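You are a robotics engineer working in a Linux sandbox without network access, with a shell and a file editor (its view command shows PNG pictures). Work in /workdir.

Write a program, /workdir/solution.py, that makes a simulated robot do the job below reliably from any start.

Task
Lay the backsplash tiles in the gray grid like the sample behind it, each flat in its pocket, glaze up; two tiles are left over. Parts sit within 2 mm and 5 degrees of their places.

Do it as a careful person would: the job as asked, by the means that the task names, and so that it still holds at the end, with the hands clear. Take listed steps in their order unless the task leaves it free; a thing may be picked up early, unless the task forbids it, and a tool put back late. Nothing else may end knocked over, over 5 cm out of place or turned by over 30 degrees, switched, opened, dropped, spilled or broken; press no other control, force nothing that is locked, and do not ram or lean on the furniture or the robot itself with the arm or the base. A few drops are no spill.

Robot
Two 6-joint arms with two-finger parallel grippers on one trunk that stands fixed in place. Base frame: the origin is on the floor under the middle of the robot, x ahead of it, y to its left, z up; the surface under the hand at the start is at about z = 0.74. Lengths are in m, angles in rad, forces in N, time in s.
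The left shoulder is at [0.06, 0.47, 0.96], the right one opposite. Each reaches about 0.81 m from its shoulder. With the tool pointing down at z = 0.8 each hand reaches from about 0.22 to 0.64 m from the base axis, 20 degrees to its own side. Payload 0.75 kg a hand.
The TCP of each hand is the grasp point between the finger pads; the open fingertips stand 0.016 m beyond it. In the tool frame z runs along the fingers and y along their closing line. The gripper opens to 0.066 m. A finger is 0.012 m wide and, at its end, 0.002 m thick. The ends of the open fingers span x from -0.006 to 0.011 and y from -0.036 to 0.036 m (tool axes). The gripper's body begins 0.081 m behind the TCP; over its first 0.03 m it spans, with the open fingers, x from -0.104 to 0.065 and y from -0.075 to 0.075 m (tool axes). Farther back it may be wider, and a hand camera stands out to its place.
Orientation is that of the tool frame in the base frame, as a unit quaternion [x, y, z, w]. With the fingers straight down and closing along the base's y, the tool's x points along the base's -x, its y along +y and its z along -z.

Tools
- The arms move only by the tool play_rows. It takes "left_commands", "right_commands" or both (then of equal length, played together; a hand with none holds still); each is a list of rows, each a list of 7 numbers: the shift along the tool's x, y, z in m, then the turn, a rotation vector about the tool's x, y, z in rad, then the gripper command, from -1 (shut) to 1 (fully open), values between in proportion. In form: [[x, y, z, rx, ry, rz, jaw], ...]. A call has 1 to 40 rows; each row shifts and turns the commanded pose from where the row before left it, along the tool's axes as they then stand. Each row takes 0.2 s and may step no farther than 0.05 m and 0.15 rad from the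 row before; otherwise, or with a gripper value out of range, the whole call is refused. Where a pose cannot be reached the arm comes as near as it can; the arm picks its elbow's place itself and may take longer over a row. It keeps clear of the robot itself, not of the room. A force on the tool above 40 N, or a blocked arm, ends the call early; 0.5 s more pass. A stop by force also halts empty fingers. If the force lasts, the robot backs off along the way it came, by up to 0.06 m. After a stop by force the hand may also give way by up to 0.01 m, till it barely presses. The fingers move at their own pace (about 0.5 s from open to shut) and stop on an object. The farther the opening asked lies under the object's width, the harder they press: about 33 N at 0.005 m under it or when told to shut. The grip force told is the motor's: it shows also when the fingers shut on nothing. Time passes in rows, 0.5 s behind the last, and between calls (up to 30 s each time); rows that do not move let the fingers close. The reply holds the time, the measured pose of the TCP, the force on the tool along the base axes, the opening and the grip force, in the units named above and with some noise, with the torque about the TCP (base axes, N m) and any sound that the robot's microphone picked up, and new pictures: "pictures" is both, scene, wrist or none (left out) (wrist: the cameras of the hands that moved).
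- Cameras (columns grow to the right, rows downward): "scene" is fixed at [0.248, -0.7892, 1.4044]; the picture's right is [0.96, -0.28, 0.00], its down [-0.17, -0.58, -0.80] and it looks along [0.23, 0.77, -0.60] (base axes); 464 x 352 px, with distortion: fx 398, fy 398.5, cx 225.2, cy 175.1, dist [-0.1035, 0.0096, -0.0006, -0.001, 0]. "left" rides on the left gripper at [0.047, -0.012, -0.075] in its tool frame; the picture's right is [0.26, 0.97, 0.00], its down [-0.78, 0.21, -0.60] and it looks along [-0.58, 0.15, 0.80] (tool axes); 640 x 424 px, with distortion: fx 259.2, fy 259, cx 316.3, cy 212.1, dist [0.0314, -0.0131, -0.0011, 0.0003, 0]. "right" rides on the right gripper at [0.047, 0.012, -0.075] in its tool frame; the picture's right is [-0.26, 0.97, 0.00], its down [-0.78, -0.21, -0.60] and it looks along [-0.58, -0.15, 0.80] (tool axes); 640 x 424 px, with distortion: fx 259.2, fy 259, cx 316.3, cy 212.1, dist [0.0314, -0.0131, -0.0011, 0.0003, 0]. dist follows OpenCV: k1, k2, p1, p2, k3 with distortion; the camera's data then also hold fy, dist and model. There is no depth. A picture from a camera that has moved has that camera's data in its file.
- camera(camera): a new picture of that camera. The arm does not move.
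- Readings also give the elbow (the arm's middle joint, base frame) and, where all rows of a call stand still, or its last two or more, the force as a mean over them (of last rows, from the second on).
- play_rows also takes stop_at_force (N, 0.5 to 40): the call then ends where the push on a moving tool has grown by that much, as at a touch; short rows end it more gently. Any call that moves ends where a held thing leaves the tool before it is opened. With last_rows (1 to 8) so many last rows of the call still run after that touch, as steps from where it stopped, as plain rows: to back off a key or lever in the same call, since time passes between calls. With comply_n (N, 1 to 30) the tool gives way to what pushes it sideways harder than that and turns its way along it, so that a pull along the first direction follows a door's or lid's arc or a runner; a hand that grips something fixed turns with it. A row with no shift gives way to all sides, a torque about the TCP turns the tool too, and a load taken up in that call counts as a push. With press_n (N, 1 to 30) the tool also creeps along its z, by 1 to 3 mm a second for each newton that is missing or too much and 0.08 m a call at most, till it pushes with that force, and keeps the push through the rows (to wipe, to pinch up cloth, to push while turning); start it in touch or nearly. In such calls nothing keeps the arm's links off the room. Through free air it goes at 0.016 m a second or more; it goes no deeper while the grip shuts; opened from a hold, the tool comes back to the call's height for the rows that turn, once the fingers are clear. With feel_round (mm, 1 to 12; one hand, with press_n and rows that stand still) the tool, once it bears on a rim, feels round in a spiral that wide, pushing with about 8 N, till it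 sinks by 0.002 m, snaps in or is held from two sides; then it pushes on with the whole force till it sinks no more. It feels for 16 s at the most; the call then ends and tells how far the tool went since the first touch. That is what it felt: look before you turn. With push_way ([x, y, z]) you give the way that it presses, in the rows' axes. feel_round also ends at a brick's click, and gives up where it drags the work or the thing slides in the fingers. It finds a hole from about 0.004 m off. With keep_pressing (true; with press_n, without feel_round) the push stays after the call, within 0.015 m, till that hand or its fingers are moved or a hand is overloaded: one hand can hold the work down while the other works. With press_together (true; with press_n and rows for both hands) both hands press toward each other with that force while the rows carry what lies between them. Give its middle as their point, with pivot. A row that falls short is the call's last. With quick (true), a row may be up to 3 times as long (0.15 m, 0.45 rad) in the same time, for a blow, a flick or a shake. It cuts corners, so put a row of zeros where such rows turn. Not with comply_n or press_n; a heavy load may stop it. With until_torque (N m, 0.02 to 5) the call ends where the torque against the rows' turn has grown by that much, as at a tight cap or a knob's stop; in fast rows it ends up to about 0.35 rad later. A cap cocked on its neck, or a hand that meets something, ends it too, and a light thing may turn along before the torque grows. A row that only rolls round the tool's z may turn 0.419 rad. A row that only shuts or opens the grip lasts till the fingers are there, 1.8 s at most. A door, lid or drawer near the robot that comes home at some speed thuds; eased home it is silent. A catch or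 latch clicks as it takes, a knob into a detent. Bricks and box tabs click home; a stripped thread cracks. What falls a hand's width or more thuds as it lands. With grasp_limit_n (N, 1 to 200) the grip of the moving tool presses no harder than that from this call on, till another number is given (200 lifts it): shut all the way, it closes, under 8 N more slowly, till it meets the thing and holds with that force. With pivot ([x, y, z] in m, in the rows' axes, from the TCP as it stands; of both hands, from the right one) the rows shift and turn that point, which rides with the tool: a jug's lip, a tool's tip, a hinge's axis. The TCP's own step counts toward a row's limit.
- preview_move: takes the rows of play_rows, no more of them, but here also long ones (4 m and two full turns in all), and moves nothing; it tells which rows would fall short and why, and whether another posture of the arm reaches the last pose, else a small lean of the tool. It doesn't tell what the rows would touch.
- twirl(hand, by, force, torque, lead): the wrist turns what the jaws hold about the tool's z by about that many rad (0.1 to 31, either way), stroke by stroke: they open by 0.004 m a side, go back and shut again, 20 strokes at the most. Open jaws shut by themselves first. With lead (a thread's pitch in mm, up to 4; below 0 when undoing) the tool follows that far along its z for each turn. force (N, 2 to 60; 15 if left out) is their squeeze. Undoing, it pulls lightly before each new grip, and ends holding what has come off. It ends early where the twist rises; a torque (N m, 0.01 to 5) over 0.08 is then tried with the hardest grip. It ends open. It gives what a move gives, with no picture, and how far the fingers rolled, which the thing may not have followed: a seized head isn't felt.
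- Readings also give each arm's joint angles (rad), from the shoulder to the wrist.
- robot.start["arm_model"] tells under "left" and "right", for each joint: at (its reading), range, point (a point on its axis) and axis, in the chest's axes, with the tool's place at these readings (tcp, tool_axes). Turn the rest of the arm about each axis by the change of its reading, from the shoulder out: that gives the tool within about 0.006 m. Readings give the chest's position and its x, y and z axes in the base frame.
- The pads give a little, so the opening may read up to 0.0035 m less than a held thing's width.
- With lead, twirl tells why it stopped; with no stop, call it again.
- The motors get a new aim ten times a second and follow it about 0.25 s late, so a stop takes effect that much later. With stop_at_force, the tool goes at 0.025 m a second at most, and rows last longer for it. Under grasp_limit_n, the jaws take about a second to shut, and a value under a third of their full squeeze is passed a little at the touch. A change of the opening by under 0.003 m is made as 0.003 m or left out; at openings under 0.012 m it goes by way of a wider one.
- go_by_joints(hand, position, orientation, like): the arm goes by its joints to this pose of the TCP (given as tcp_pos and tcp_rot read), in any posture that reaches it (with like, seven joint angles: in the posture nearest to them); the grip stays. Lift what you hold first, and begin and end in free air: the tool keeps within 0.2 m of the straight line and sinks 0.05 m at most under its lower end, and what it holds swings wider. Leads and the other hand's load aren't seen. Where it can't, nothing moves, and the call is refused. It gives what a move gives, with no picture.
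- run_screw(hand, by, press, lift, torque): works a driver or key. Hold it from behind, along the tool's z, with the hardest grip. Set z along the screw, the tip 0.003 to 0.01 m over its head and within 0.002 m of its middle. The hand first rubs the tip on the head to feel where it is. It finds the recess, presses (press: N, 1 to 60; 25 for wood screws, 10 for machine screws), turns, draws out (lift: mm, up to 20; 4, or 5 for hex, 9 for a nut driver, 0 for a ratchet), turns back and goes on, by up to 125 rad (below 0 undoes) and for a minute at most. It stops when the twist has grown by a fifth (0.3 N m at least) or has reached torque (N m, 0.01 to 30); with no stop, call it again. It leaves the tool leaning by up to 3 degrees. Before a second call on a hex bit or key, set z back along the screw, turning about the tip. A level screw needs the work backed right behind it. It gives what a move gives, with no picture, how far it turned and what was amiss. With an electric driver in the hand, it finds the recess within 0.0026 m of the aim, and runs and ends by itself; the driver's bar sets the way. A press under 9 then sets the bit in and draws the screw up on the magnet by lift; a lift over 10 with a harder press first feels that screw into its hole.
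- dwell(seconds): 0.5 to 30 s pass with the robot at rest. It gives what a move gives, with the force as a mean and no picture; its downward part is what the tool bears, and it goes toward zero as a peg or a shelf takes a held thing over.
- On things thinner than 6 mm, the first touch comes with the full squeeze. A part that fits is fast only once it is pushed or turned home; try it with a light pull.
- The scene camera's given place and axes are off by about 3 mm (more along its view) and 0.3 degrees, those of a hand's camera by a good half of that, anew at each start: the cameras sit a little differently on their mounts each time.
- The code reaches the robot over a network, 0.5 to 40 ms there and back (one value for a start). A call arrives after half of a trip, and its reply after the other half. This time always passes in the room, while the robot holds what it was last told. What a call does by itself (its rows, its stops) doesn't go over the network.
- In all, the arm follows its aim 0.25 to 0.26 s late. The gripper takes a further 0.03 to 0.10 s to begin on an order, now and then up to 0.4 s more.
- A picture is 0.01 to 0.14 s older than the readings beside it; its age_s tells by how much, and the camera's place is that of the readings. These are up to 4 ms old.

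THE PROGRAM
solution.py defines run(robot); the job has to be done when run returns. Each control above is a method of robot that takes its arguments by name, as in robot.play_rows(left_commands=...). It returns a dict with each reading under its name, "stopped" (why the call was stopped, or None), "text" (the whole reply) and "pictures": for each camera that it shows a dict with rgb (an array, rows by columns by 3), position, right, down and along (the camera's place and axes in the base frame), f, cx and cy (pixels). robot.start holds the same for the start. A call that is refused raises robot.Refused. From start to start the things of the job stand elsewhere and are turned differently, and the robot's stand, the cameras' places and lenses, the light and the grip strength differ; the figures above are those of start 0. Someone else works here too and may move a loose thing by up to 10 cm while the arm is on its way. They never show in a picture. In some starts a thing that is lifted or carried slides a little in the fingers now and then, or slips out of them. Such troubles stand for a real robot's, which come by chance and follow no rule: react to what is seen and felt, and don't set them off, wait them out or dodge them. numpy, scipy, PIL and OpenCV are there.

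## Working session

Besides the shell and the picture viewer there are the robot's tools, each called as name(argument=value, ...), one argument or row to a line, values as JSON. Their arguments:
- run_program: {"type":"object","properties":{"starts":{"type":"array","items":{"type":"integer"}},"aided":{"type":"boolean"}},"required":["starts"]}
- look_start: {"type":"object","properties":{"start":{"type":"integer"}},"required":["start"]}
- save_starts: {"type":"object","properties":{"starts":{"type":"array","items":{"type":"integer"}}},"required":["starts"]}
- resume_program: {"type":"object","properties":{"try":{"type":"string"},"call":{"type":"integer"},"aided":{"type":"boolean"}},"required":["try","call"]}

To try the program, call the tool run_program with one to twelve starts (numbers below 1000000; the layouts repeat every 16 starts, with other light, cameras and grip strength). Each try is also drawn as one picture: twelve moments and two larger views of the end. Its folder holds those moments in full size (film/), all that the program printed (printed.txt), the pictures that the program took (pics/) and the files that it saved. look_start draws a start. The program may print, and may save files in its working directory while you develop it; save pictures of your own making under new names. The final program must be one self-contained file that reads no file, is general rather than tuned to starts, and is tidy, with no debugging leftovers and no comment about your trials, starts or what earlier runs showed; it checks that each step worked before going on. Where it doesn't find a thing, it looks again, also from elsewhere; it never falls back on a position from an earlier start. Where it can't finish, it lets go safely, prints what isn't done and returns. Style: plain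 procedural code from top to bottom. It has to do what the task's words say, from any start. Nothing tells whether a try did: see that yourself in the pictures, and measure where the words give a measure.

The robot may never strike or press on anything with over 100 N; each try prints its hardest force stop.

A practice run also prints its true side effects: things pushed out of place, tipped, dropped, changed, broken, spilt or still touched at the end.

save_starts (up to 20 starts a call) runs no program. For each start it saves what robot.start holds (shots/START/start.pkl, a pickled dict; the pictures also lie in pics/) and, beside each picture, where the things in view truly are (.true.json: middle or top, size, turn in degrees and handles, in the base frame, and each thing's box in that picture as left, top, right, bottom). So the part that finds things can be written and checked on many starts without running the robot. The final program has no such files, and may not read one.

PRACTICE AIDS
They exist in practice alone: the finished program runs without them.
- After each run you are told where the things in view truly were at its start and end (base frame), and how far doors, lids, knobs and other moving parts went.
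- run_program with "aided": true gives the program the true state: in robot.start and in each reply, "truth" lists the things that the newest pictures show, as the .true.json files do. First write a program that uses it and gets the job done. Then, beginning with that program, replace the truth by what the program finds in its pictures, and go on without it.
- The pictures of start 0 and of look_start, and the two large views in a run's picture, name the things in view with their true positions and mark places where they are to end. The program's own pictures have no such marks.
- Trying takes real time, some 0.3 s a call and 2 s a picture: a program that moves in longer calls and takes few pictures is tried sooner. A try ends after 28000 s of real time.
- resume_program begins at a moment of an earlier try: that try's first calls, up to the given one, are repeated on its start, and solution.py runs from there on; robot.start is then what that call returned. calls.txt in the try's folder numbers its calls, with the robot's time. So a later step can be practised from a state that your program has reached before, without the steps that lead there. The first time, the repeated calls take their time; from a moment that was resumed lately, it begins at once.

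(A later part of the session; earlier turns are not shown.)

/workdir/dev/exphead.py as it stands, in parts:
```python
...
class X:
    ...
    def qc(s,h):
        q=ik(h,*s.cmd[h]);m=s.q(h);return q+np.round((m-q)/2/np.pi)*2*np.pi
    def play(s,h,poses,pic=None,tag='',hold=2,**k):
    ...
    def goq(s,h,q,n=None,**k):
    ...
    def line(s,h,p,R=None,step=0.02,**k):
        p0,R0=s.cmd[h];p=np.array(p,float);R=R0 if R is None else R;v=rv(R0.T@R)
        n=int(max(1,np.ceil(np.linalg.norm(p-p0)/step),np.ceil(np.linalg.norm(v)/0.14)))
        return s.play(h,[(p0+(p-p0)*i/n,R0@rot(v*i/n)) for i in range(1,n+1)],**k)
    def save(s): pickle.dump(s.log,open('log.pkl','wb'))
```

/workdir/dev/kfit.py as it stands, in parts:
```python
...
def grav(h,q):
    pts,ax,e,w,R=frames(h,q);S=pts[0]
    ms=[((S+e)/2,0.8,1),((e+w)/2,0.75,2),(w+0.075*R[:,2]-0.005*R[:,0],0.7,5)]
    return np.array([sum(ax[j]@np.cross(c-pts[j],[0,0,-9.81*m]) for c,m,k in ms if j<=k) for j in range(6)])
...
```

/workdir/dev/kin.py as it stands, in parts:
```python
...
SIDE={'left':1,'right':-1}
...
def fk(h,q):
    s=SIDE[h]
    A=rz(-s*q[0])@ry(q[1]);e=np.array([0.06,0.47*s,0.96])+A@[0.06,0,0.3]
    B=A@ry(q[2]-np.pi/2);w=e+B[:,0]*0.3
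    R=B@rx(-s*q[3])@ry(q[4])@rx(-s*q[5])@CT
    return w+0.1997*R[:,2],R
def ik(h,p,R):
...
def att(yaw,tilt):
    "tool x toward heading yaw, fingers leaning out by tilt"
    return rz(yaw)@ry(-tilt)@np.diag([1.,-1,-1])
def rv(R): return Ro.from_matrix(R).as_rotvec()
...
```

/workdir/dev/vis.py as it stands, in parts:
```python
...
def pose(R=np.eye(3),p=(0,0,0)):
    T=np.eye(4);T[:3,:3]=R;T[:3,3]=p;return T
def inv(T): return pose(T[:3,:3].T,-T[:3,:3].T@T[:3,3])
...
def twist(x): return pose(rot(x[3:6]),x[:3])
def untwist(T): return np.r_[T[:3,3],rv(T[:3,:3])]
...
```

```bash
cd /workdir/dev; cat > kfit2.py <<'E'
from kfit import *
for run in sys.argv[1:]:
  L=pickle.load(open(f'tr_{run}.pkl','rb'))
  for h in SIDE:
    E=[e for e in L if e['h']==h and 'd' in e and e['tag']=='rand' and e['n']>150 and e['fr']>.55]
    Q=[np.delete(np.array(e['r'][h+'_joint angles']),2) for e in E];Gv=[grav(h,q) for q in Q]
    for name,use in(('off+cam+xy',[0,1,2,3,4,5,12,13,14,18,19]),('+camrot',[0,1,2,3,4,5,12,13,14,18,19,15,16,17]),('+sag',[0,1,2,3,4,5,12,13,14,18,19,7,8,9,10]),('+world',[0,1,2,3,4,5,12,13,14,18,19,20,21,22]),('all',list(range(5+1))+[7,8,9,10]+list(range(12,23)))):
        def f(y):
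            x=np.zeros(24);x[use]=y
            r=[];rr=[]
            for e,q,g in zip(E,Q,Gv):
                dq=x[:6]+x[6:12]*g
                p0,R0=fk(h,q);p,R=fk(h,q+dq);D=pose(R,p)@inv(pose(R0,p0))
                Cp=e['G']@twist(x[18:24])@inv(e['G'])@D@e['C']@twist(x[12:18])
                t=untwist(inv(Cp)@e['Ct']);Hh=e['H']
                S=np.linalg.inv(Hh)*1.0+np.diag([.0003]*3+[.001]*3)**2
                r.append(np.linalg.solve(np.linalg.cholesky(S),t))
                Tp=Cp@inv(e['M']);Tt=e['Ct']@inv(e['M']);rr.append(np.r_[(Tp[:3,3]-Tt[:3,3])*1000,np.degrees(rv(Tp[:3,:3]@Tt[:3,:3].T))])
            f.rr=np.array(rr)
            return np.r_[np.ravel(r),x[12:15]/.002,x[15:18]/.003,x*1]
        o=least_squares(f,np.zeros(len(use)),loss='soft_l1');f(o.x);x=np.zeros(24);x[use]=o.x
        print(run,h,name,len(E),round(o.cost,1),'med',(np.median(abs(f.rr),0)*1.48).round(2),'off',np.degrees(x[:6]).round(2),'k',np.degrees(x[7:11]).round(2),(x[12:15]*1000).round(1),np.degrees(x[15:18]).round(2),(x[18:21]*1000).round(1),np.degrees(x[21:]).round(2))
    print(np.c_[f.rr.round(2),[e['fr'] for e in E],[e['n'] for e in E]][np.abs(f.rr).max(1)>1])
E
python3 kfit2.py 004_start0 004_start12
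python3 - <<'E'
from kfit import *
for run in ['004_start0','004_start12']:
  L=pickle.load(open(f'tr_{run}.pkl','rb'));print(run)
  for j in range(6):
    E=[e for e in L if e['tag'].startswith(f'j{j}')];q0=ik('right',*E[-1]['cmd'])
    print(j,'cmd',[int(round(1000*(ik('right',*e['cmd'])-q0)[j])) for e in E],'meas',[int(round(1000*(np.delete(e['r']['right_joint angles'],2)-q0)[j])) for e in E])
E
```

```text
004_start0 left off+cam+xy 18 25.8 med [0.51 0.44 0.23 0.15 0.33 0.08] off [-0.2  -0.02 -0.25  1.26 -0.26 -0.96] k [0. 0. 0. 0.] [ 1.4  1.4 -1. ] [0. 0. 0.] [-1.7  0.9  0. ] [0. 0. 0.]
004_start0 left +camrot 18 17.7 med [0.57 0.21 0.3  0.09 0.29 0.06] off [-0.39 -0.06 -0.19  1.23 -0.3  -1.11] k [0. 0. 0. 0.] [ 1.4  0.4 -1. ] [-0.24  0.05  0.03] [-0.4 -0.9  0. ] [0. 0. 0.]
004_start0 left +sag 18 25.1 med [0.54 0.42 0.28 0.16 0.34 0.08] off [-0.2   0.07  0.13  1.26 -0.26 -0.96] k [-0.01 -0.12  0.11 -0.02] [ 1.5  1.3 -0.9] [0. 0. 0.] [-1.8  0.8  0. ] [0. 0. 0.]
004_start0 left +world 18 18.8 med [0.25 0.3  0.61 0.17 0.12 0.07] off [-0.32 -0.84 -0.1   1.14 -0.3  -1.08] k [0. 0. 0. 0.] [1.4 0.9 0. ] [0. 0. 0.] [-2.4 -2.4 -8. ] [-0.76  0.45  0.  ]
004_start0 left all 18 14.1 med [0.34 0.23 0.39 0.12 0.18 0.05] off [-0.39 -0.15  0.28  1.17 -0.3  -1.12] k [-0.01 -0.18 -0.11 -0.08] [ 1.4  0.4 -0.5] [-0.19  0.04  0.02] [-1.1 -2.  -2.4] [-0.36  0.17  0.  ]
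[[  1.37     0.69     0.33    -0.12     0.4     -0.05     0.8712 284.    ]
 [ -0.16     0.18    -1.35    -0.03    -0.15     0.05     0.7884 190.    ]]
004_start0 right off+cam+xy 19 26.7 med [0.69 0.51 0.42 0.18 0.29 0.05] off [-1.19 -0.05 -0.61  4.44  2.78  2.71] k [0. 0. 0. 0.] [-0.5  2.3  1.7] [0. 0. 0.] [6.2 7.1 0. ] [0. 0. 0.]
004_start0 right +camrot 19 20.3 med [0.44 0.53 0.41 0.26 0.26 0.06] off [-1.31  0.02 -0.65  4.39  2.84  2.63] k [0. 0. 0. 0.] [0.1 2.2 1.1] [-0.08 -0.15 -0.1 ] [4.8 6.3 0. ] [0. 0. 0.]
004_start0 right +sag 19 25.4 med [0.65 0.49 0.42 0.22 0.29 0.05] off [-1.19 -0.42 -0.26  4.42  2.77  2.71] k [ 0.04 -0.08  0.14  0.29] [-0.4  2.2  2. ] [0. 0. 0.] [5.9 7.3 0. ] [0. 0. 0.]
004_start0 right +world 19 21.9 med [0.61 0.57 0.52 0.22 0.21 0.04] off [-1.21  0.26 -0.66  4.36  2.81  2.7 ] k [0. 0. 0. 0.] [-0.4  2.6  1.3] [0. 0. 0.] [5.  7.4 2.4] [0.01 0.33 0.  ]
004_start0 right all 19 16.7 med [0.34 0.67 0.33 0.24 0.18 0.04] off [-1.27 -0.68 -0.03  4.36  2.91  2.68] k [ 0.05 -0.14 -0.39 -0.31] [-0.   2.8  0.4] [-0.09 -0.09 -0.06] [ 4.6  6.8 -3.3] [-0.18  0.05  0.  ]
[[ -0.48     1.1     -0.75    -0.38    -0.25    -0.14     0.7465 162.    ]
 [  0.97    -1.07    -0.94     0.26     0.25     0.06     0.8596 343.    ]
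 [ -1.66     0.91    -0.49    -0.32    -0.39     0.       0.7915 167.    ]
 [  2.34     0.68    -0.57    -0.13     0.71     0.       0.9357 364.    ]]
004_start12 left off+cam+xy 19 35.4 med [0.45 0.47 0.41 0.2  0.24 0.04] off [ 0.39  0.57 -0.8  -3.02  0.4   1.48] k [0. 0. 0. 0.] [-0.5  1.  -3.1] [0. 0. 0.] [ 5.9 -4.8  0. ] [0. 0. 0.]
004_start12 left +camrot 19 24.9 med [0.34 0.37 0.39 0.19 0.21 0.02] off [ 0.67  0.58 -0.86 -3.04  0.36  1.73] k [0. 0. 0. 0.] [-0.2  0.9 -2.9] [ 0.   -0.22 -0.12] [ 3.8 -2.9  0. ] [0. 0. 0.]
004_start12 left +sag 19 33.4 med [0.4  0.33 0.53 0.16 0.24 0.05] off [ 0.39  0.91 -1.39 -3.04  0.41  1.49] k [-0.03  0.17 -0.06 -0.39] [-0.5  1.2 -3.4] [0. 0. 0.] [ 5.7 -4.9  0. ] [0. 0. 0.]
004_start12 left +world 19 27.1 med [0.55 0.71 0.39 0.16 0.16 0.05] off [ 0.46 -0.25 -0.71 -2.97  0.37  1.56] k [0. 0. 0. 0.] [-0.5  0.5 -2.1] [0. 0. 0.] [ 3.1 -5.7 -7.6] [-0.35  0.75  0.  ]
004_start12 left all 19 21.5 med [0.36 0.52 0.35 0.16 0.18 0.03] off [ 0.63  0.04 -0.89 -3.02  0.34  1.7 ] k [-0.    0.04  0.09 -0.06] [-0.2  0.7 -2.1] [ 0.03 -0.16 -0.1 ] [ 2.6 -4.1 -4.8] [-0.28  0.49  0.  ]
[[ -0.87     1.52    -1.05    -0.48    -0.38    -0.03     0.8892 337.    ]
 [  1.35     0.74    -0.17    -0.09     0.35     0.01     0.913  273.    ]
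 [  0.77     1.29    -1.16    -0.33     0.18    -0.01     0.8579 332.    ]
 [  1.52    -0.31     0.33     0.05     0.61    -0.1      0.7212 238.    ]]
004_start12 right off+cam+xy 19 29.1 med [0.62 0.65 1.11 0.31 0.27 0.07] off [ 1.58  0.2  -0.19 -5.17  0.07  2.79] k [0. 0. 0. 0.] [ 0.2  0.7 -1.7] [0. 0. 0.] [-4.2  0.3  0. ] [0. 0. 0.]
004_start12 right +camrot 19 27.5 med [0.67 0.6  1.04 0.29 0.31 0.08] off [ 1.64  0.16 -0.16 -5.12  0.08  2.82] k [0. 0. 0. 0.] [-0.1  0.7 -1.5] [0.01 0.08 0.06] [-3.6  1.   0. ] [0. 0. 0.]
004_start12 right +sag 19 25.7 med [0.69 0.61 0.85 0.26 0.31 0.06] off [ 1.58  0.56  0.26 -5.15  0.14  2.79] k [-0.01 -0.22 -0.53 -0.32] [ 0.2  1.4 -2.7] [0. 0. 0.] [-3.8  0.3  0. ] [0. 0. 0.]
004_start12 right +world 19 26.6 med [0.5  0.98 0.73 0.39 0.28 0.05] off [ 1.55 -0.12 -0.18 -5.11  0.01  2.76] k [0. 0. 0. 0.] [ 0.1  0.3 -1.1] [0. 0. 0.] [-3.  -0.7 -2.8] [-0.3  -0.35  0.  ]
004_start12 right all 19 22.9 med [0.62 0.88 0.66 0.26 0.29 0.05] off [ 1.54  0.04  0.25 -5.07  0.07  2.74] k [-0.01 -0.22 -0.66 -0.06] [-0.  1. -2.] [-0.01  0.03  0.02] [-2.2 -1.2 -4.9] [-0.39 -0.46  0.  ]
[[ -1.07     0.05    -0.44    -0.02    -0.41    -0.06     0.8533 349.    ]
 [  1.01    -0.63    -0.88     0.25     0.1     -0.01     0.8491 332.    ]
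 [ -1.97     0.18    -1.04    -0.1     -0.8     -0.04     0.8737 325.    ]
 [ -1.56    -1.38    -1.62     0.46    -0.68     0.01     0.733  151.    ]
 [ -0.42     1.37    -0.38    -0.37    -0.07    -0.11     0.8356 188.    ]
 [  2.67     0.03    -0.6     -0.07     0.79     0.01     0.8872 346.    ]
 [ -1.17     0.59    -1.23    -0.22    -0.51    -0.09     0.801  165.    ]]
004_start0
0 cmd [4, 8, 12, 16, 20, 16, 12, 8, 4, 0, -4, -8, 0] meas [7, 7, 7, 9, 12, 14, 14, 12, 7, 4, 4, -2, -2]
1 cmd [4, 8, 12, 16, 20, 16, 12, 8, 4, 0, -4, -8, 0] meas [0, 2, 9, 11, 18, 18, 18, 18, 18, 18, 16, 16, 16]
2 cmd [4, 8, 12, 16, 20, 16, 12, 8, 4, 0, -4, -8, 0] meas [-5, -5, 1, 6, 8, 8, 8, 8, 2, 2, 1, -3, -3]
3 cmd [10, 20, 30, 40, 50, 40, 30, 20, 10, 0, -10, -20, 0] meas [16, 26, 36, 47, 59, 50, 42, 26, 12, 3, -5, -9, 0]
4 cmd [10, 20, 30, 40, 50, 40, 30, 20, 10, 0, -10, -20, 0] meas [11, 11, 30, 41, 44, 41, 39, 22, 20, 9, -12, -17, -5]
5 cmd [10, 20, 30, 40, 50, 40, 30, 20, 10, 0, -10, -20, 0] meas [5, 12, 26, 35, 43, 42, 42, 26, 10, 8, -4, -20, -11]
004_start12
0 cmd [4, 8, 12, 16, 20, 16, 12, 8, 4, 0, -4, -8, 0] meas [-2, 1, 6, 10, 17, 17, 17, 15, 8, 5, -1, -4, -4]
1 cmd [4, 8, 12, 16, 20, 16, 12, 8, 4, 0, -4, -8, 0] meas [6, 7, 11, 13, 16, 18, 18, 18, 18, 18, 18, 16, 16]
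2 cmd [4, 8, 12, 16, 20, 16, 12, 8, 4, 0, -4, -8, 0] meas [-2, -2, -2, 5, 8, 10, 5, -9, -9, -9, -9, -23, -23]
3 cmd [10, 20, 30, 40, 50, 40, 30, 20, 10, 0, -10, -20, 0] meas [14, 16, 26, 42, 51, 49, 35, 21, 19, 5, -9, -10, 0]
4 cmd [10, 20, 30, 40, 50, 40, 30, 20, 10, 0, -10, -20, 0] meas [12, 25, 31, 36, 52, 48, 36, 24, 10, 20, 6, -11, 8]
5 cmd [10, 20, 30, 40, 50, 40, 30, 20, 10, 0, -10, -20, 0] meas [3, 10, 12, 28, 38, 40, 33, 21, 10, 2, -7, -17, -2]
```

```bash
cd /workdir/dev; python3 - <<'E'
from kfit import *
for run in ['004_start12']:
  L=pickle.load(open(f'tr_{run}.pkl','rb'));print(run)
  E=[e for e in L if e['tag'][:1] in 'jb' and e['tag']];q0=ik('right',*E[0]['cmd']);print(q0)
  for e in E:
    r=e['r'];q=np.delete(r['right_joint angles'],2)
    print(f"{e['tag']:6}",r['clock'],((ik('right',*e['cmd'])-q0)*1000).round().astype(int),((q-q0)*1000).round().astype(int),((r['right_tcp_pos']-E[0]['cmd'][0])*1000).round(1),r['right_mean force'],r['right_torque'])
E
```

```text
004_start12
[ 0.9103  0.9279  0.9617 -0.4189  1.0056 -2.0485]
base   80.9 [0 0 0 0 0 0] [ -6  -3  -2  11  13 -10] [ 0.2 -3.3  1.8] [-5.6, -7.58, 0.88] [-0.05, 0.07, -0.01]
j0 1   82.0 [4 0 0 0 0 0] [-2 -1 -6  7  5 -7] [ 0.7 -0.6  1.8] [-3.64, -5.04, 0.98] [-0.07, 0.04, 0.0]
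j0 2   83.1 [8 0 0 0 0 0] [ 1 -1 -6  7  6 -5] [-1.3  0.8  1.9] [-4.76, -6.71, 0.94] [0.04, 0.04, 0.08]
j0 3   84.3 [12  0  0  0  0  0] [ 6  1 -6  7  8 -4] [-3.4  2.6  1.6] [-4.96, -6.86, 1.06] [0.08, 0.01, 0.02]
j0 4   85.4 [16  0  0  0  0  0] [ 10   4 -14   7  17  -4] [-4.5  4.   1.2] [-6.15, -8.66, 1.16] [0.05, -0.01, -0.02]
j0 5   86.5 [20  0  0  0  0  0] [ 17   4 -14   0  10  -4] [-6.   7.4  2.2] [-1.26, -2.27, 1.11] [0.0, 0.0, -0.01]
j0 4   87.7 [16  0  0  0  0  0] [ 17   4 -16   0  10  -4] [-6.   7.5  2.1] [-1.38, -1.55, 1.25] [-0.03, -0.01, -0.03]
j0 3   88.8 [12  0  0  0  0  0] [ 17   6 -14   0   6  -4] [-5.5  7.8  1.6] [2.42, 3.11, 1.12] [-0.03, 0.08, 0.0]
j0 2   89.9 [8 0 0 0 0 0] [ 15   6 -14  -2   6  -2] [-4.9  7.2  1.7] [1.28, 2.19, 0.92] [-0.03, 0.06, -0.01]
j0 1   91.0 [4 0 0 0 0 0] [  8   6 -14   5   6  -4] [-2.8  4.2  1. ] [-1.15, -0.68, 0.54] [0.05, -0.09, -0.02]
j0 0   92.2 [0 0 0 0 0 0] [  5   6 -14   5   6  -4] [-1.8  3.4  1. ] [-1.47, -1.87, 0.6] [0.04, 0.0, 0.06]
j0 -1  93.3 [-4  0  0  0  0  0] [ -1   6 -14   5   6  -4] [0.7 1.3 0.8] [0.37, 0.97, 0.79] [-0.03, 0.08, -0.04]
j0 -2  94.4 [-8  0  0  0  0  0] [ -4   6 -14   5   6  -4] [ 2.4 -0.3  1. ] [-1.58, -1.65, 0.66] [0.01, -0.01, -0.01]
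j0 0   95.6 [0 0 0 0 0 0] [ -4   6 -14   5   6  -4] [ 2.2 -0.6  0.9] [-1.93, -2.89, 0.65] [0.07, -0.01, 0.05]
j1 1   96.7 [0 4 0 0 0 0] [ -4   6 -14   4   6   0] [ 2.4 -0.4  0.8] [-1.45, -2.27, 1.34] [-0.06, 0.07, 0.01]
j1 2   97.8 [0 8 0 0 0 0] [ -2   7 -14   0   5   0] [ 3.  -0.2  0.7] [0.74, 0.95, 1.46] [0.01, 0.07, -0.08]
j1 3   99.0 [ 0 12  0  0  0  0] [ -2  11 -14   0   6   0] [ 2.  -1.3 -1.8] [-0.84, -0.96, 1.51] [-0.05, 0.05, -0.01]
j1 4   100.1 [ 0 16  0  0  0  0] [ -2  13 -14   0   5   0] [ 1.9 -1.1 -3.5] [-0.11, 0.15, 1.61] [-0.03, 0.0, -0.01]
j1 5   101.2 [ 0 20  0  0  0  0] [ -2  16 -13   0  -1   0] [ 2.  -0.7 -5.4] [1.34, 1.51, 2.03] [-0.08, 0.0, -0.05]
j1 4   102.4 [ 0 16  0  0  0  0] [ -2  18 -13   0   8   0] [ 1.1 -2.6 -6.7] [-3.26, -4.11, 1.69] [0.03, -0.07, 0.05]
j1 3   103.5 [ 0 12  0  0  0  0] [ -2  18 -14   2  15  -2] [ 0.3 -3.3 -6.6] [-6.32, -8.09, 0.55] [0.06, -0.06, -0.02]
j1 2   104.7 [0 8 0 0 0 0] [ -2  18 -11  -2   3  -2] [ 1.3 -1.8 -7.1] [4.23, 4.76, 0.35] [-0.03, 0.1, -0.01]
j1 1   105.8 [0 4 0 0 0 0] [ -2  18 -11   2   5  -2] [ 0.7 -1.9 -7.6] [2.16, 2.65, -0.9] [-0.02, -0.02, 0.04]
j1 0   106.9 [0 0 0 0 0 0] [ -2  18 -11   4  12  -2] [-0.3 -2.9 -7.8] [0.43, 0.86, -1.24] [-0.04, -0.07, 0.0]
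j1 -1  108.1 [ 0 -4  0  0  0  0] [ -2  18 -11   0   1  -4] [ 1.1 -1.7 -7.4] [5.54, 7.01, -1.94] [0.01, 0.05, -0.01]
j1 -2  109.2 [ 0 -8  0  0  0  0] [-2 16 -9  0  1 -4] [ 0.9 -1.8 -7.3] [4.86, 6.09, -2.42] [0.02, -0.01, 0.06]
j1 0   110.3 [0 0 0 0 0 0] [-2 16 -7 -2 -1  0] [ 1.1 -2.  -7.6] [5.62, 6.94, -1.52] [0.03, 0.04, 0.04]
j2 1   111.5 [0 0 4 0 0 0] [-2 16 -2  0 -1  0] [-0.1 -2.8 -9.2] [6.07, 7.63, -1.7] [0.01, -0.01, -0.01]
j2 2   112.6 [0 0 8 0 0 0] [-2 16 -2  0 -1  0] [-0.3 -2.9 -9.3] [5.61, 7.21, -1.5] [-0.05, -0.01, 0.0]
j2 3   113.7 [ 0  0 12  0  0  0] [-2 16 -2  0  8  0] [-1.1 -4.6 -9.7] [3.51, 3.91, -0.87] [-0.02, 0.04, -0.01]
j2 4   114.9 [ 0  0 16  0  0  0] [-2 16  5  0  6  0] [ -1.9  -5.3 -11.2] [5.85, 6.68, -1.12] [-0.09, 0.03, -0.01]
j2 5   116.0 [ 0  0 20  0  0  0] [-2 16  8  0  1  0] [ -2.2  -5.4 -12.6] [5.63, 6.86, -1.35] [-0.05, 0.06, 0.03]
j2 4   117.1 [ 0  0 16  0  0  0] [-2 14 10  0  5  0] [ -2.6  -6.2 -12.5] [0.56, 0.85, -1.12] [0.05, -0.03, 0.06]
j2 3   118.3 [ 0  0 12  0  0  0] [-2 14  5  0 12  0] [ -2.5  -6.3 -11.1] [-3.43, -4.5, -1.06] [0.04, -0.06, 0.03]
j2 2   119.4 [0 0 8 0 0 0] [-2 14 -9  2 10 -4] [ 0.1 -2.6 -6.1] [-0.16, -0.2, -0.55] [-0.05, 0.0, -0.06]
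j2 1   120.5 [0 0 4 0 0 0] [-2 14 -9  2 10 -5] [-0.  -2.9 -6.1] [1.7, 2.65, -0.77] [-0.04, 0.11, 0.01]
j2 0   121.7 [0 0 0 0 0 0] [-2 14 -9  2  8 -5] [ 0.2 -2.6 -5.9] [-0.95, -0.97, -0.85] [-0.03, 0.02, -0.01]
j2 -1  122.8 [ 0  0 -4  0  0  0] [-2 14 -9  2 10 -4] [ 0.1 -2.6 -5.6] [-2.71, -3.88, -1.04] [0.0, -0.05, 0.06]
j2 -2  123.9 [ 0  0 -8  0  0  0] [ -2  13 -23   4  19  -4] [ 1.2 -1.2 -1.4] [-4.91, -5.79, -0.23] [0.04, -0.03, -0.05]
j2 0   125.1 [0 0 0 0 0 0] [ -2  14 -23   4  10  -4] [ 2.   0.5 -1.2] [2.82, 3.51, 0.39] [-0.09, 0.07, 0.01]
j3 1   126.2 [ 0  0  0 10  0  0] [ -2  14 -20  14   8  -4] [ 0.1  1.1 -3. ] [3.36, 4.82, -0.23] [0.04, -0.04, -0.02]
j3 2   127.3 [ 0  0  0 20  0  0] [ -2  14 -20  16   6  -4] [-0.   1.5 -3.1] [3.54, 4.43, 0.0] [-0.12, -0.07, 0.06]
j3 3   128.5 [ 0  0  0 30  0  0] [ -2  14 -11  26   1  -4] [-2.5  1.6 -6.4] [3.43, 4.36, -0.58] [-0.09, 0.0, 0.06]
j3 4   129.6 [ 0  0  0 40  0  0] [ -2  13 -13  42  10  -4] [-5.2  1.6 -7.1] [-1.07, -1.37, -0.32] [-0.11, 0.02, -0.01]
j3 5   130.8 [ 0  0  0 50  0  0] [ -2  13 -13  51   6  -4] [-5.9  2.7 -7.2] [0.55, 0.36, -0.04] [-0.07, 0.0, 0.0]
j3 4   131.9 [ 0  0  0 40  0  0] [ -2  13 -13  49   6  -4] [-5.8  2.7 -7. ] [0.74, 0.84, -0.4] [-0.05, 0.04, 0.02]
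j3 3   133.0 [ 0  0  0 30  0  0] [ -2  13 -13  35  10   0] [-4.   1.1 -6.4] [0.75, 0.68, -0.61] [-0.08, 0.07, -0.02]
j3 2   134.1 [ 0  0  0 20  0  0] [ -2  13 -13  21   5   0] [-1.7  0.9 -5.4] [3.03, 3.83, -0.57] [0.02, 0.05, 0.0]
j3 1   135.3 [ 0  0  0 10  0  0] [ -2  13 -13  19   6  -5] [-1.8  0.2 -5.3] [0.77, 1.39, -0.96] [0.08, 0.01, -0.05]
j3 0   136.4 [0 0 0 0 0 0] [ -2  13 -13   5   8  -2] [ 0.1 -1.3 -4.2] [-0.08, -1.03, -0.82] [0.1, -0.01, 0.06]
j3 -1  137.6 [  0   0   0 -10   0   0] [ -2  13 -11  -9   5  -2] [ 2.2 -1.7 -3.3] [2.67, 2.98, -0.74] [0.07, 0.07, -0.03]
j3 -2  138.7 [  0   0   0 -20   0   0] [ -2  13 -11 -10   6  -5] [ 2.4 -2.  -3.1] [0.6, 0.17, -0.62] [0.1, 0.04, -0.04]
j3 0   139.8 [0 0 0 0 0 0] [ -2  13 -11   0   5  -4] [ 1.1 -0.6 -3.8] [0.9, 1.95, -0.42] [-0.04, 0.09, -0.02]
j4 1   141.0 [ 0  0  0  0 10  0] [ -1  13 -11   0  12  -2] [ 0.2 -2.2 -4.2] [-0.37, -0.6, -0.47] [-0.03, -0.02, -0.02]
j4 2   142.1 [ 0  0  0  0 20  0] [ -1  13 -11   0  25  -2] [-0.9 -4.6 -4.6] [0.28, 0.47, -0.44] [0.02, -0.03, 0.0]
j4 3   143.2 [ 0  0  0  0 30  0] [ -1  13 -11   0  31  -2] [-1.5 -5.7 -4.7] [1.37, 2.37, -0.69] [0.05, 0.0, -0.01]
j4 4   144.4 [ 0  0  0  0 40  0] [ -1  13 -11   0  36  -2] [-1.9 -6.8 -5.1] [4.34, 5.52, -0.86] [0.01, -0.01, 0.07]
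j4 5   145.5 [ 0  0  0  0 50  0] [-1 13 -9  0 52  2] [-3.3 -9.5 -5.7] [2.65, 2.99, -0.84] [0.07, -0.03, 0.02]
j4 4   146.6 [ 0  0  0  0 40  0] [-1 11 -9  0 48  2] [-3.  -9.  -5.5] [-0.63, -0.85, -0.41] [-0.01, 0.09, -0.05]
j4 3   147.8 [ 0  0  0  0 30  0] [-1 11 -9  0 36  0] [-2.  -7.  -5.4] [1.94, 2.75, -0.67] [-0.05, -0.02, -0.03]
j4 2   148.9 [ 0  0  0  0 20  0] [-1 11 -9  0 24  0] [-0.9 -4.4 -5. ] [1.45, 2.25, -0.41] [-0.07, 0.01, -0.01]
j4 1   150.0 [ 0  0  0  0 10  0] [-1 11 -9  0 10  0] [-0.1 -2.2 -4.2] [0.84, 1.45, -0.12] [-0.07, 0.0, -0.06]
j4 0   151.1 [0 0 0 0 0 0] [ -1  11 -16   2  20  -2] [ 0.5 -2.2 -2. ] [-5.15, -6.35, 0.01] [0.06, -0.11, -0.02]
j4 -1  152.3 [  0   0   0   0 -10   0] [ -1  11 -18   2   6  -2] [ 1.6  0.7 -1.4] [-0.64, -1.09, 0.16] [-0.06, -0.01, 0.01]
j4 -2  153.4 [  0   0   0   0 -20   0] [ -1  11 -18   2 -11  -2] [ 2.9  3.4 -0.9] [2.92, 3.43, 0.1] [-0.04, 0.04, -0.03]
j4 0   154.5 [0 0 0 0 0 0] [ -1  11 -16   2   8  -2] [ 1.4 -0.  -1.6] [0.88, 0.98, -0.02] [0.06, -0.02, 0.02]
j5 1   155.7 [ 0  0  0  0  0 10] [ -1  11 -16   2   8   3] [ 1.4 -0.  -1.7] [1.54, 1.77, -0.24] [-0.01, -0.05, 0.05]
j5 2   156.8 [ 0  0  0  0  0 20] [ -1  11 -16   2   8  10] [ 1.3 -0.  -1.8] [1.54, 2.05, 0.12] [-0.05, -0.01, 0.06]
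j5 3   158.0 [ 0  0  0  0  0 30] [ -1  11 -16   2  10  12] [ 1.2 -0.2 -1.8] [-1.04, -1.79, -0.11] [-0.04, -0.03, 0.08]
j5 4   159.1 [ 0  0  0  0  0 40] [ -1  11 -16   4   8  28] [ 1.2  0.3 -1.9] [1.67, 1.92, -0.11] [-0.12, -0.01, 0.03]
j5 5   160.2 [ 0  0  0  0  0 50] [ -1  11 -16   4  15  38] [ 0.2 -1.  -2.1] [-4.28, -5.69, 0.26] [0.0, -0.08, 0.08]
j5 4   161.3 [ 0  0  0  0  0 40] [ -1  11 -18   2   5  40] [ 1.5  0.8 -1.7] [2.4, 3.33, 0.13] [-0.04, 0.09, -0.08]
j5 3   162.5 [ 0  0  0  0  0 30] [ -1  11 -16   2  13  33] [ 0.6 -1.  -2. ] [-1.18, -1.68, -0.18] [0.12, -0.02, -0.05]
j5 2   163.6 [ 0  0  0  0  0 20] [ -1  11 -16  -2   6  21] [ 1.8 -0.  -1.7] [1.61, 2.4, 0.29] [0.02, -0.05, 0.0]
j5 1   164.7 [ 0  0  0  0  0 10] [ -1  11 -16  -2   6  10] [ 1.8 -0.  -1.7] [0.87, 1.05, -0.45] [0.05, -0.08, 0.0]
j5 0   165.9 [0 0 0 0 0 0] [ -1  11 -16  -2   8   2] [ 1.7 -0.  -1.8] [0.91, 1.34, -0.28] [0.01, -0.04, -0.03]
j5 -1  167.0 [  0   0   0   0   0 -10] [ -1  11 -16   0   8  -7] [ 1.7 -0.1 -1.8] [1.12, 1.1, -0.04] [0.07, -0.04, -0.03]
j5 -2  168.1 [  0   0   0   0   0 -20] [ -1  11 -16   0   8 -17] [ 1.6 -0.1 -1.8] [1.07, 1.03, -0.3] [0.03, -0.08, 0.0]
j5 0   169.3 [0 0 0 0 0 0] [ -1  11 -16   0   6  -2] [ 1.6  0.1 -2. ] [4.31, 5.03, -0.42] [-0.08, 0.03, 0.03]
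```

```bash
cd /workdir; cat > dev/e3.py <<'E'
def run(robot):
    x=X(robot);h='right'
    g=[t for t in robot.start['truth'] if 'grid' in t['name']][0];G=np.array(g['centre'])
    x.line('left',[0.25,0.38,1.0]);x.line(h,[0.36,-0.12,0.97])
    p=G+[-0.01,-0.02,0.07];q0=ik(h,p,att(0,0.45));x.goq(h,q0)
    def show(t,r):
        q=np.delete(r[h+'_joint angles'],2)
        print(f'{t:8}',r['clock'],((x.qc(h)-q0)*1000).round().astype(int),((q-q0)*1000).round().astype(int),((r[h+'_tcp_pos']-p)*1000).round(1),r[h+'_wrist_force'],r[h+'_torque'])
    for i in range(14): show('dwell',robot.dwell(seconds=0.5))
    for i in range(4): show('dwell5',robot.dwell(seconds=5))
    for i in range(12): show('zero1',x.play(h,[],hold=1))
    for i in range(6): show('zero8',x.play(h,[],hold=8))
    for i in range(6): show('dwell',robot.dwell(seconds=0.5))
    for i in range(8):
        x.jaw[h]=[.6,1][i%2];show('jaw',x.play(h,[],hold=1))
    for i in range(6): show('left',x.line('left',[0.25,0.38+.01*(i%2),1.0]))
    r=robot.camera(camera='right');print(r.keys(),r['text'])
    for i in range(8):
        x.line(h,p+[0,0,.02]);show('down',x.line(h,p,step=.002))
    for i in range(8):
        x.line(h,p+[0,0,.02]);show('downf',x.line(h,p,step=.02))
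    for i in range(8):
        x.line(h,p+[0,0,.02])
        show('dither',x.play(h,[fk(h,q0+np.array([.012,.02,.02,.02,.02,.02])*(1-k/10)*(-1)**k) for k in range(11) for _ in range(2)]))
    x.save()
E
cat dev/kin.py dev/exphead.py dev/e3.py > solution.py
```

```text
(no output)
```

run_program(
  starts=[12],
  aided=true,
)

```text
start 12: the program ran to its end; ended at 199 s after 108 calls; force stops 0; side effects: none; picture: runs/005_start12/film.png
truly, at the start (base frame, m): laying grid middle [0.501, -0.007, 0.748], turned -88.0 degrees; large cream tile middle [0.488, -0.191, 0.746], turned 1.0 degrees; short brown tile middle [0.51, 0.186, 0.746], turned 27.0 degrees; square teal tile middle [0.424, 0.184, 0.746], turned -64.0 degrees; short black tile middle [0.566, -0.314, 0.746], turned -110.0 degrees; square white tile middle [0.631, 0.108, 0.746], turned -112.0 degrees; short white tile middle [0.418, -0.326, 0.746], turned 12.0 degrees; square black tile middle [0.575, -0.203, 0.746], turned -81.0 degrees; short teal tile middle [0.559, 0.255, 0.746], turned 155.0 degrees; small yellow tile middle [0.435, 0.25, 0.746], turned -82.0 degrees; long brown tile middle [0.652, -0.319, 0.746], turned -80.0 degrees; small teal tile middle [0.458, -0.265, 0.746], turned 179.0 degrees; small cream tile middle [0.612, 0.328, 0.746], turned -165.0 degrees; small white tile middle [0.64, 0.275, 0.746], turned -90.0 degrees; square brown tile middle [0.665, 0.19, 0.746], turned -90.0 degrees
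truly, at the end (base frame, m): laying grid middle [0.434, -0.002, 0.748], turned -93.0 degrees; large cream tile middle [0.488, -0.191, 0.746], turned 1.0 degrees; short brown tile middle [0.51, 0.186, 0.746], turned 27.0 degrees; square teal tile middle [0.424, 0.184, 0.746], turned -64.0 degrees; short black tile middle [0.566, -0.314, 0.746], turned -110.0 degrees; square white tile middle [0.631, 0.108, 0.746], turned -112.0 degrees; short white tile middle [0.418, -0.326, 0.746], turned 12.0 degrees; square black tile middle [0.575, -0.203, 0.746], turned -81.0 degrees; short teal tile middle [0.559, 0.255, 0.746], turned 155.0 degrees; small yellow tile middle [0.435, 0.25, 0.746], turned -82.0 degrees; long brown tile middle [0.652, -0.319, 0.746], turned -80.0 degrees; small cream tile middle [0.612, 0.328, 0.746], turned -165.0 degrees; mosaic sample middle [0.748, -0.115, 0.817], turned -104.0 degrees; square brown tile middle [0.665, 0.19, 0.746], turned -90.0 degrees; small white tile middle [0.64, 0.275, 0.746], turned -90.0 degrees; scrap tray middle [0.52, -0.46, 0.751], turned -90.0 degrees
wn     93.5 [0 0 0 0 0 0] [ -1   1 -16   5  12  -4] [0.7 1.1 4. ] [0.4, 0.3, 0.6] [-0.04, 0.07, 0.02]
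down     98.0 [0 0 0 0 0 0] [ -1  -1 -11   5   8  -2] [0.6 0.8 4.2] [1.7, 2.3, 1.8] [-0.08, 0.11, -0.01]
down     102.4 [0 0 0 0 0 0] [ -1  -3 -14   5  10  -2] [0.7 1.5 5.8] [-1.1, 0.0, 1.8] [-0.04, 0.08, 0.04]
down     106.9 [0 0 0 0 0 0] [  1  -3 -13   5  10   0] [0.4 1.2 5.7] [2.4, 1.9, 1.9] [-0.05, 0.09, 0.02]
down     111.3 [0 0 0 0 0 0] [  1  -5 -13   5  12  -2] [0.4 1.3 6.7] [0.1, 0.0, 0.5] [-0.03, 0.11, 0.01]
down     115.8 [0 0 0 0 0 0] [ 1 -8 -6  4  8  2] [0.  0.8 6.1] [1.2, 0.1, 2.1] [-0.05, 0.09, 0.02]
down     120.2 [0 0 0 0 0 0] [ 1 -8 -2  4  8  2] [-0.9  0.1  4.8] [2.6, 2.7, 0.8] [-0.04, 0.07, 0.0]
down     124.7 [0 0 0 0 0 0] [  1 -15   1   4   6   3] [-0.8  0.8  8.1] [1.5, 1.4, 1.3] [-0.03, 0.07, 0.0]
downf    127.3 [0 0 0 0 0 0] [  3 -13   3   4   6   2] [-1.2  0.2  6.9] [0.0, -0.2, 1.3] [-0.07, 0.06, 0.0]
downf    130.0 [0 0 0 0 0 0] [  3 -13   0   4   8   2] [-1.2  0.6  7.9] [2.8, 1.7, 1.7] [-0.07, 0.09, -0.02]
downf    132.6 [0 0 0 0 0 0] [  3 -13   0   4  10   3] [-1.2  0.7  7.7] [-0.6, -0.5, 2.0] [-0.06, 0.11, 0.02]
downf    135.3 [0 0 0 0 0 0] [  3 -13   0   4   6   3] [-1.2  1.1  7.4] [2.6, 2.4, 2.1] [-0.03, 0.09, 0.0]
downf    137.9 [0 0 0 0 0 0] [  3 -13   0   5  13   2] [-2.1  0.3  7.4] [0.1, -2.0, 1.1] [-0.04, 0.06, 0.05]
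downf    140.6 [0 0 0 0 0 0] [ 3 -6 -9  7 17 -2] [-1.7  1.1  6.7] [-2.2, -3.8, 1.4] [-0.06, 0.09, 0.0]
downf    143.2 [0 0 0 0 0 0] [  3 -10  -9   5  13  -2] [-0.9  2.1  8.6] [0.2, -0.9, 2.3] [-0.06, 0.1, 0.01]
downf    145.9 [0 0 0 0 0 0] [  3 -12  -7   4  10   2] [-0.9  2.2  9.1] [0.8, 1.6, 1.7] [-0.03, 0.09, 0.04]
dither   152.5 [0 0 0 0 0 0] [ 6  2  5  0 10  7] [-4.4 -0.8 -3.2] [-3.4, -3.1, -0.3] [0.02, 0.05, -0.08]
dither   159.2 [0 0 0 0 0 0] [3 1 5 2 1 5] [-2.2 -0.7 -2.2] [1.8, 2.3, -0.5] [-0.05, 0.1, 0.02]
dither   165.8 [0 0 0 0 0 0] [5 1 0 2 3 2] [-3.   1.1 -0.3] [2.7, 2.9, 0.8] [-0.08, 0.09, 0.01]
dither   172.5 [0 0 0 0 0 0] [ 5  7  3 -2  8  5] [-3.6 -1.7 -5.7] [-4.0, -4.4, -1.3] [0.07, 0.01, -0.01]
dither   179.1 [0 0 0 0 0 0] [ 5  2 -2 -2  1  7] [-1.8  0.6 -1.2] [3.5, 3.6, -0.4] [0.05, 0.02, 0.0]
dither   185.8 [0 0 0 0 0 0] [ 6  4 14 -2 -6  7] [-4.3 -0.7 -6.6] [4.2, 5.3, -1.9] [0.03, -0.01, 0.04]
dither   192.4 [0 0 0 0 0 0] [5 2 0 0 6 3] [-2.8  0.4 -0.8] [0.8, 1.9, 0.2] [-0.03, 0.08, -0.01]
dither   199.1 [0 0 0 0 0 0] [ 5  2  5 -2  1  3] [-3.4 -0.2 -3.1] [-0.7, -0.4, -0.4] [-0.01, 0.05, 0.01]
```

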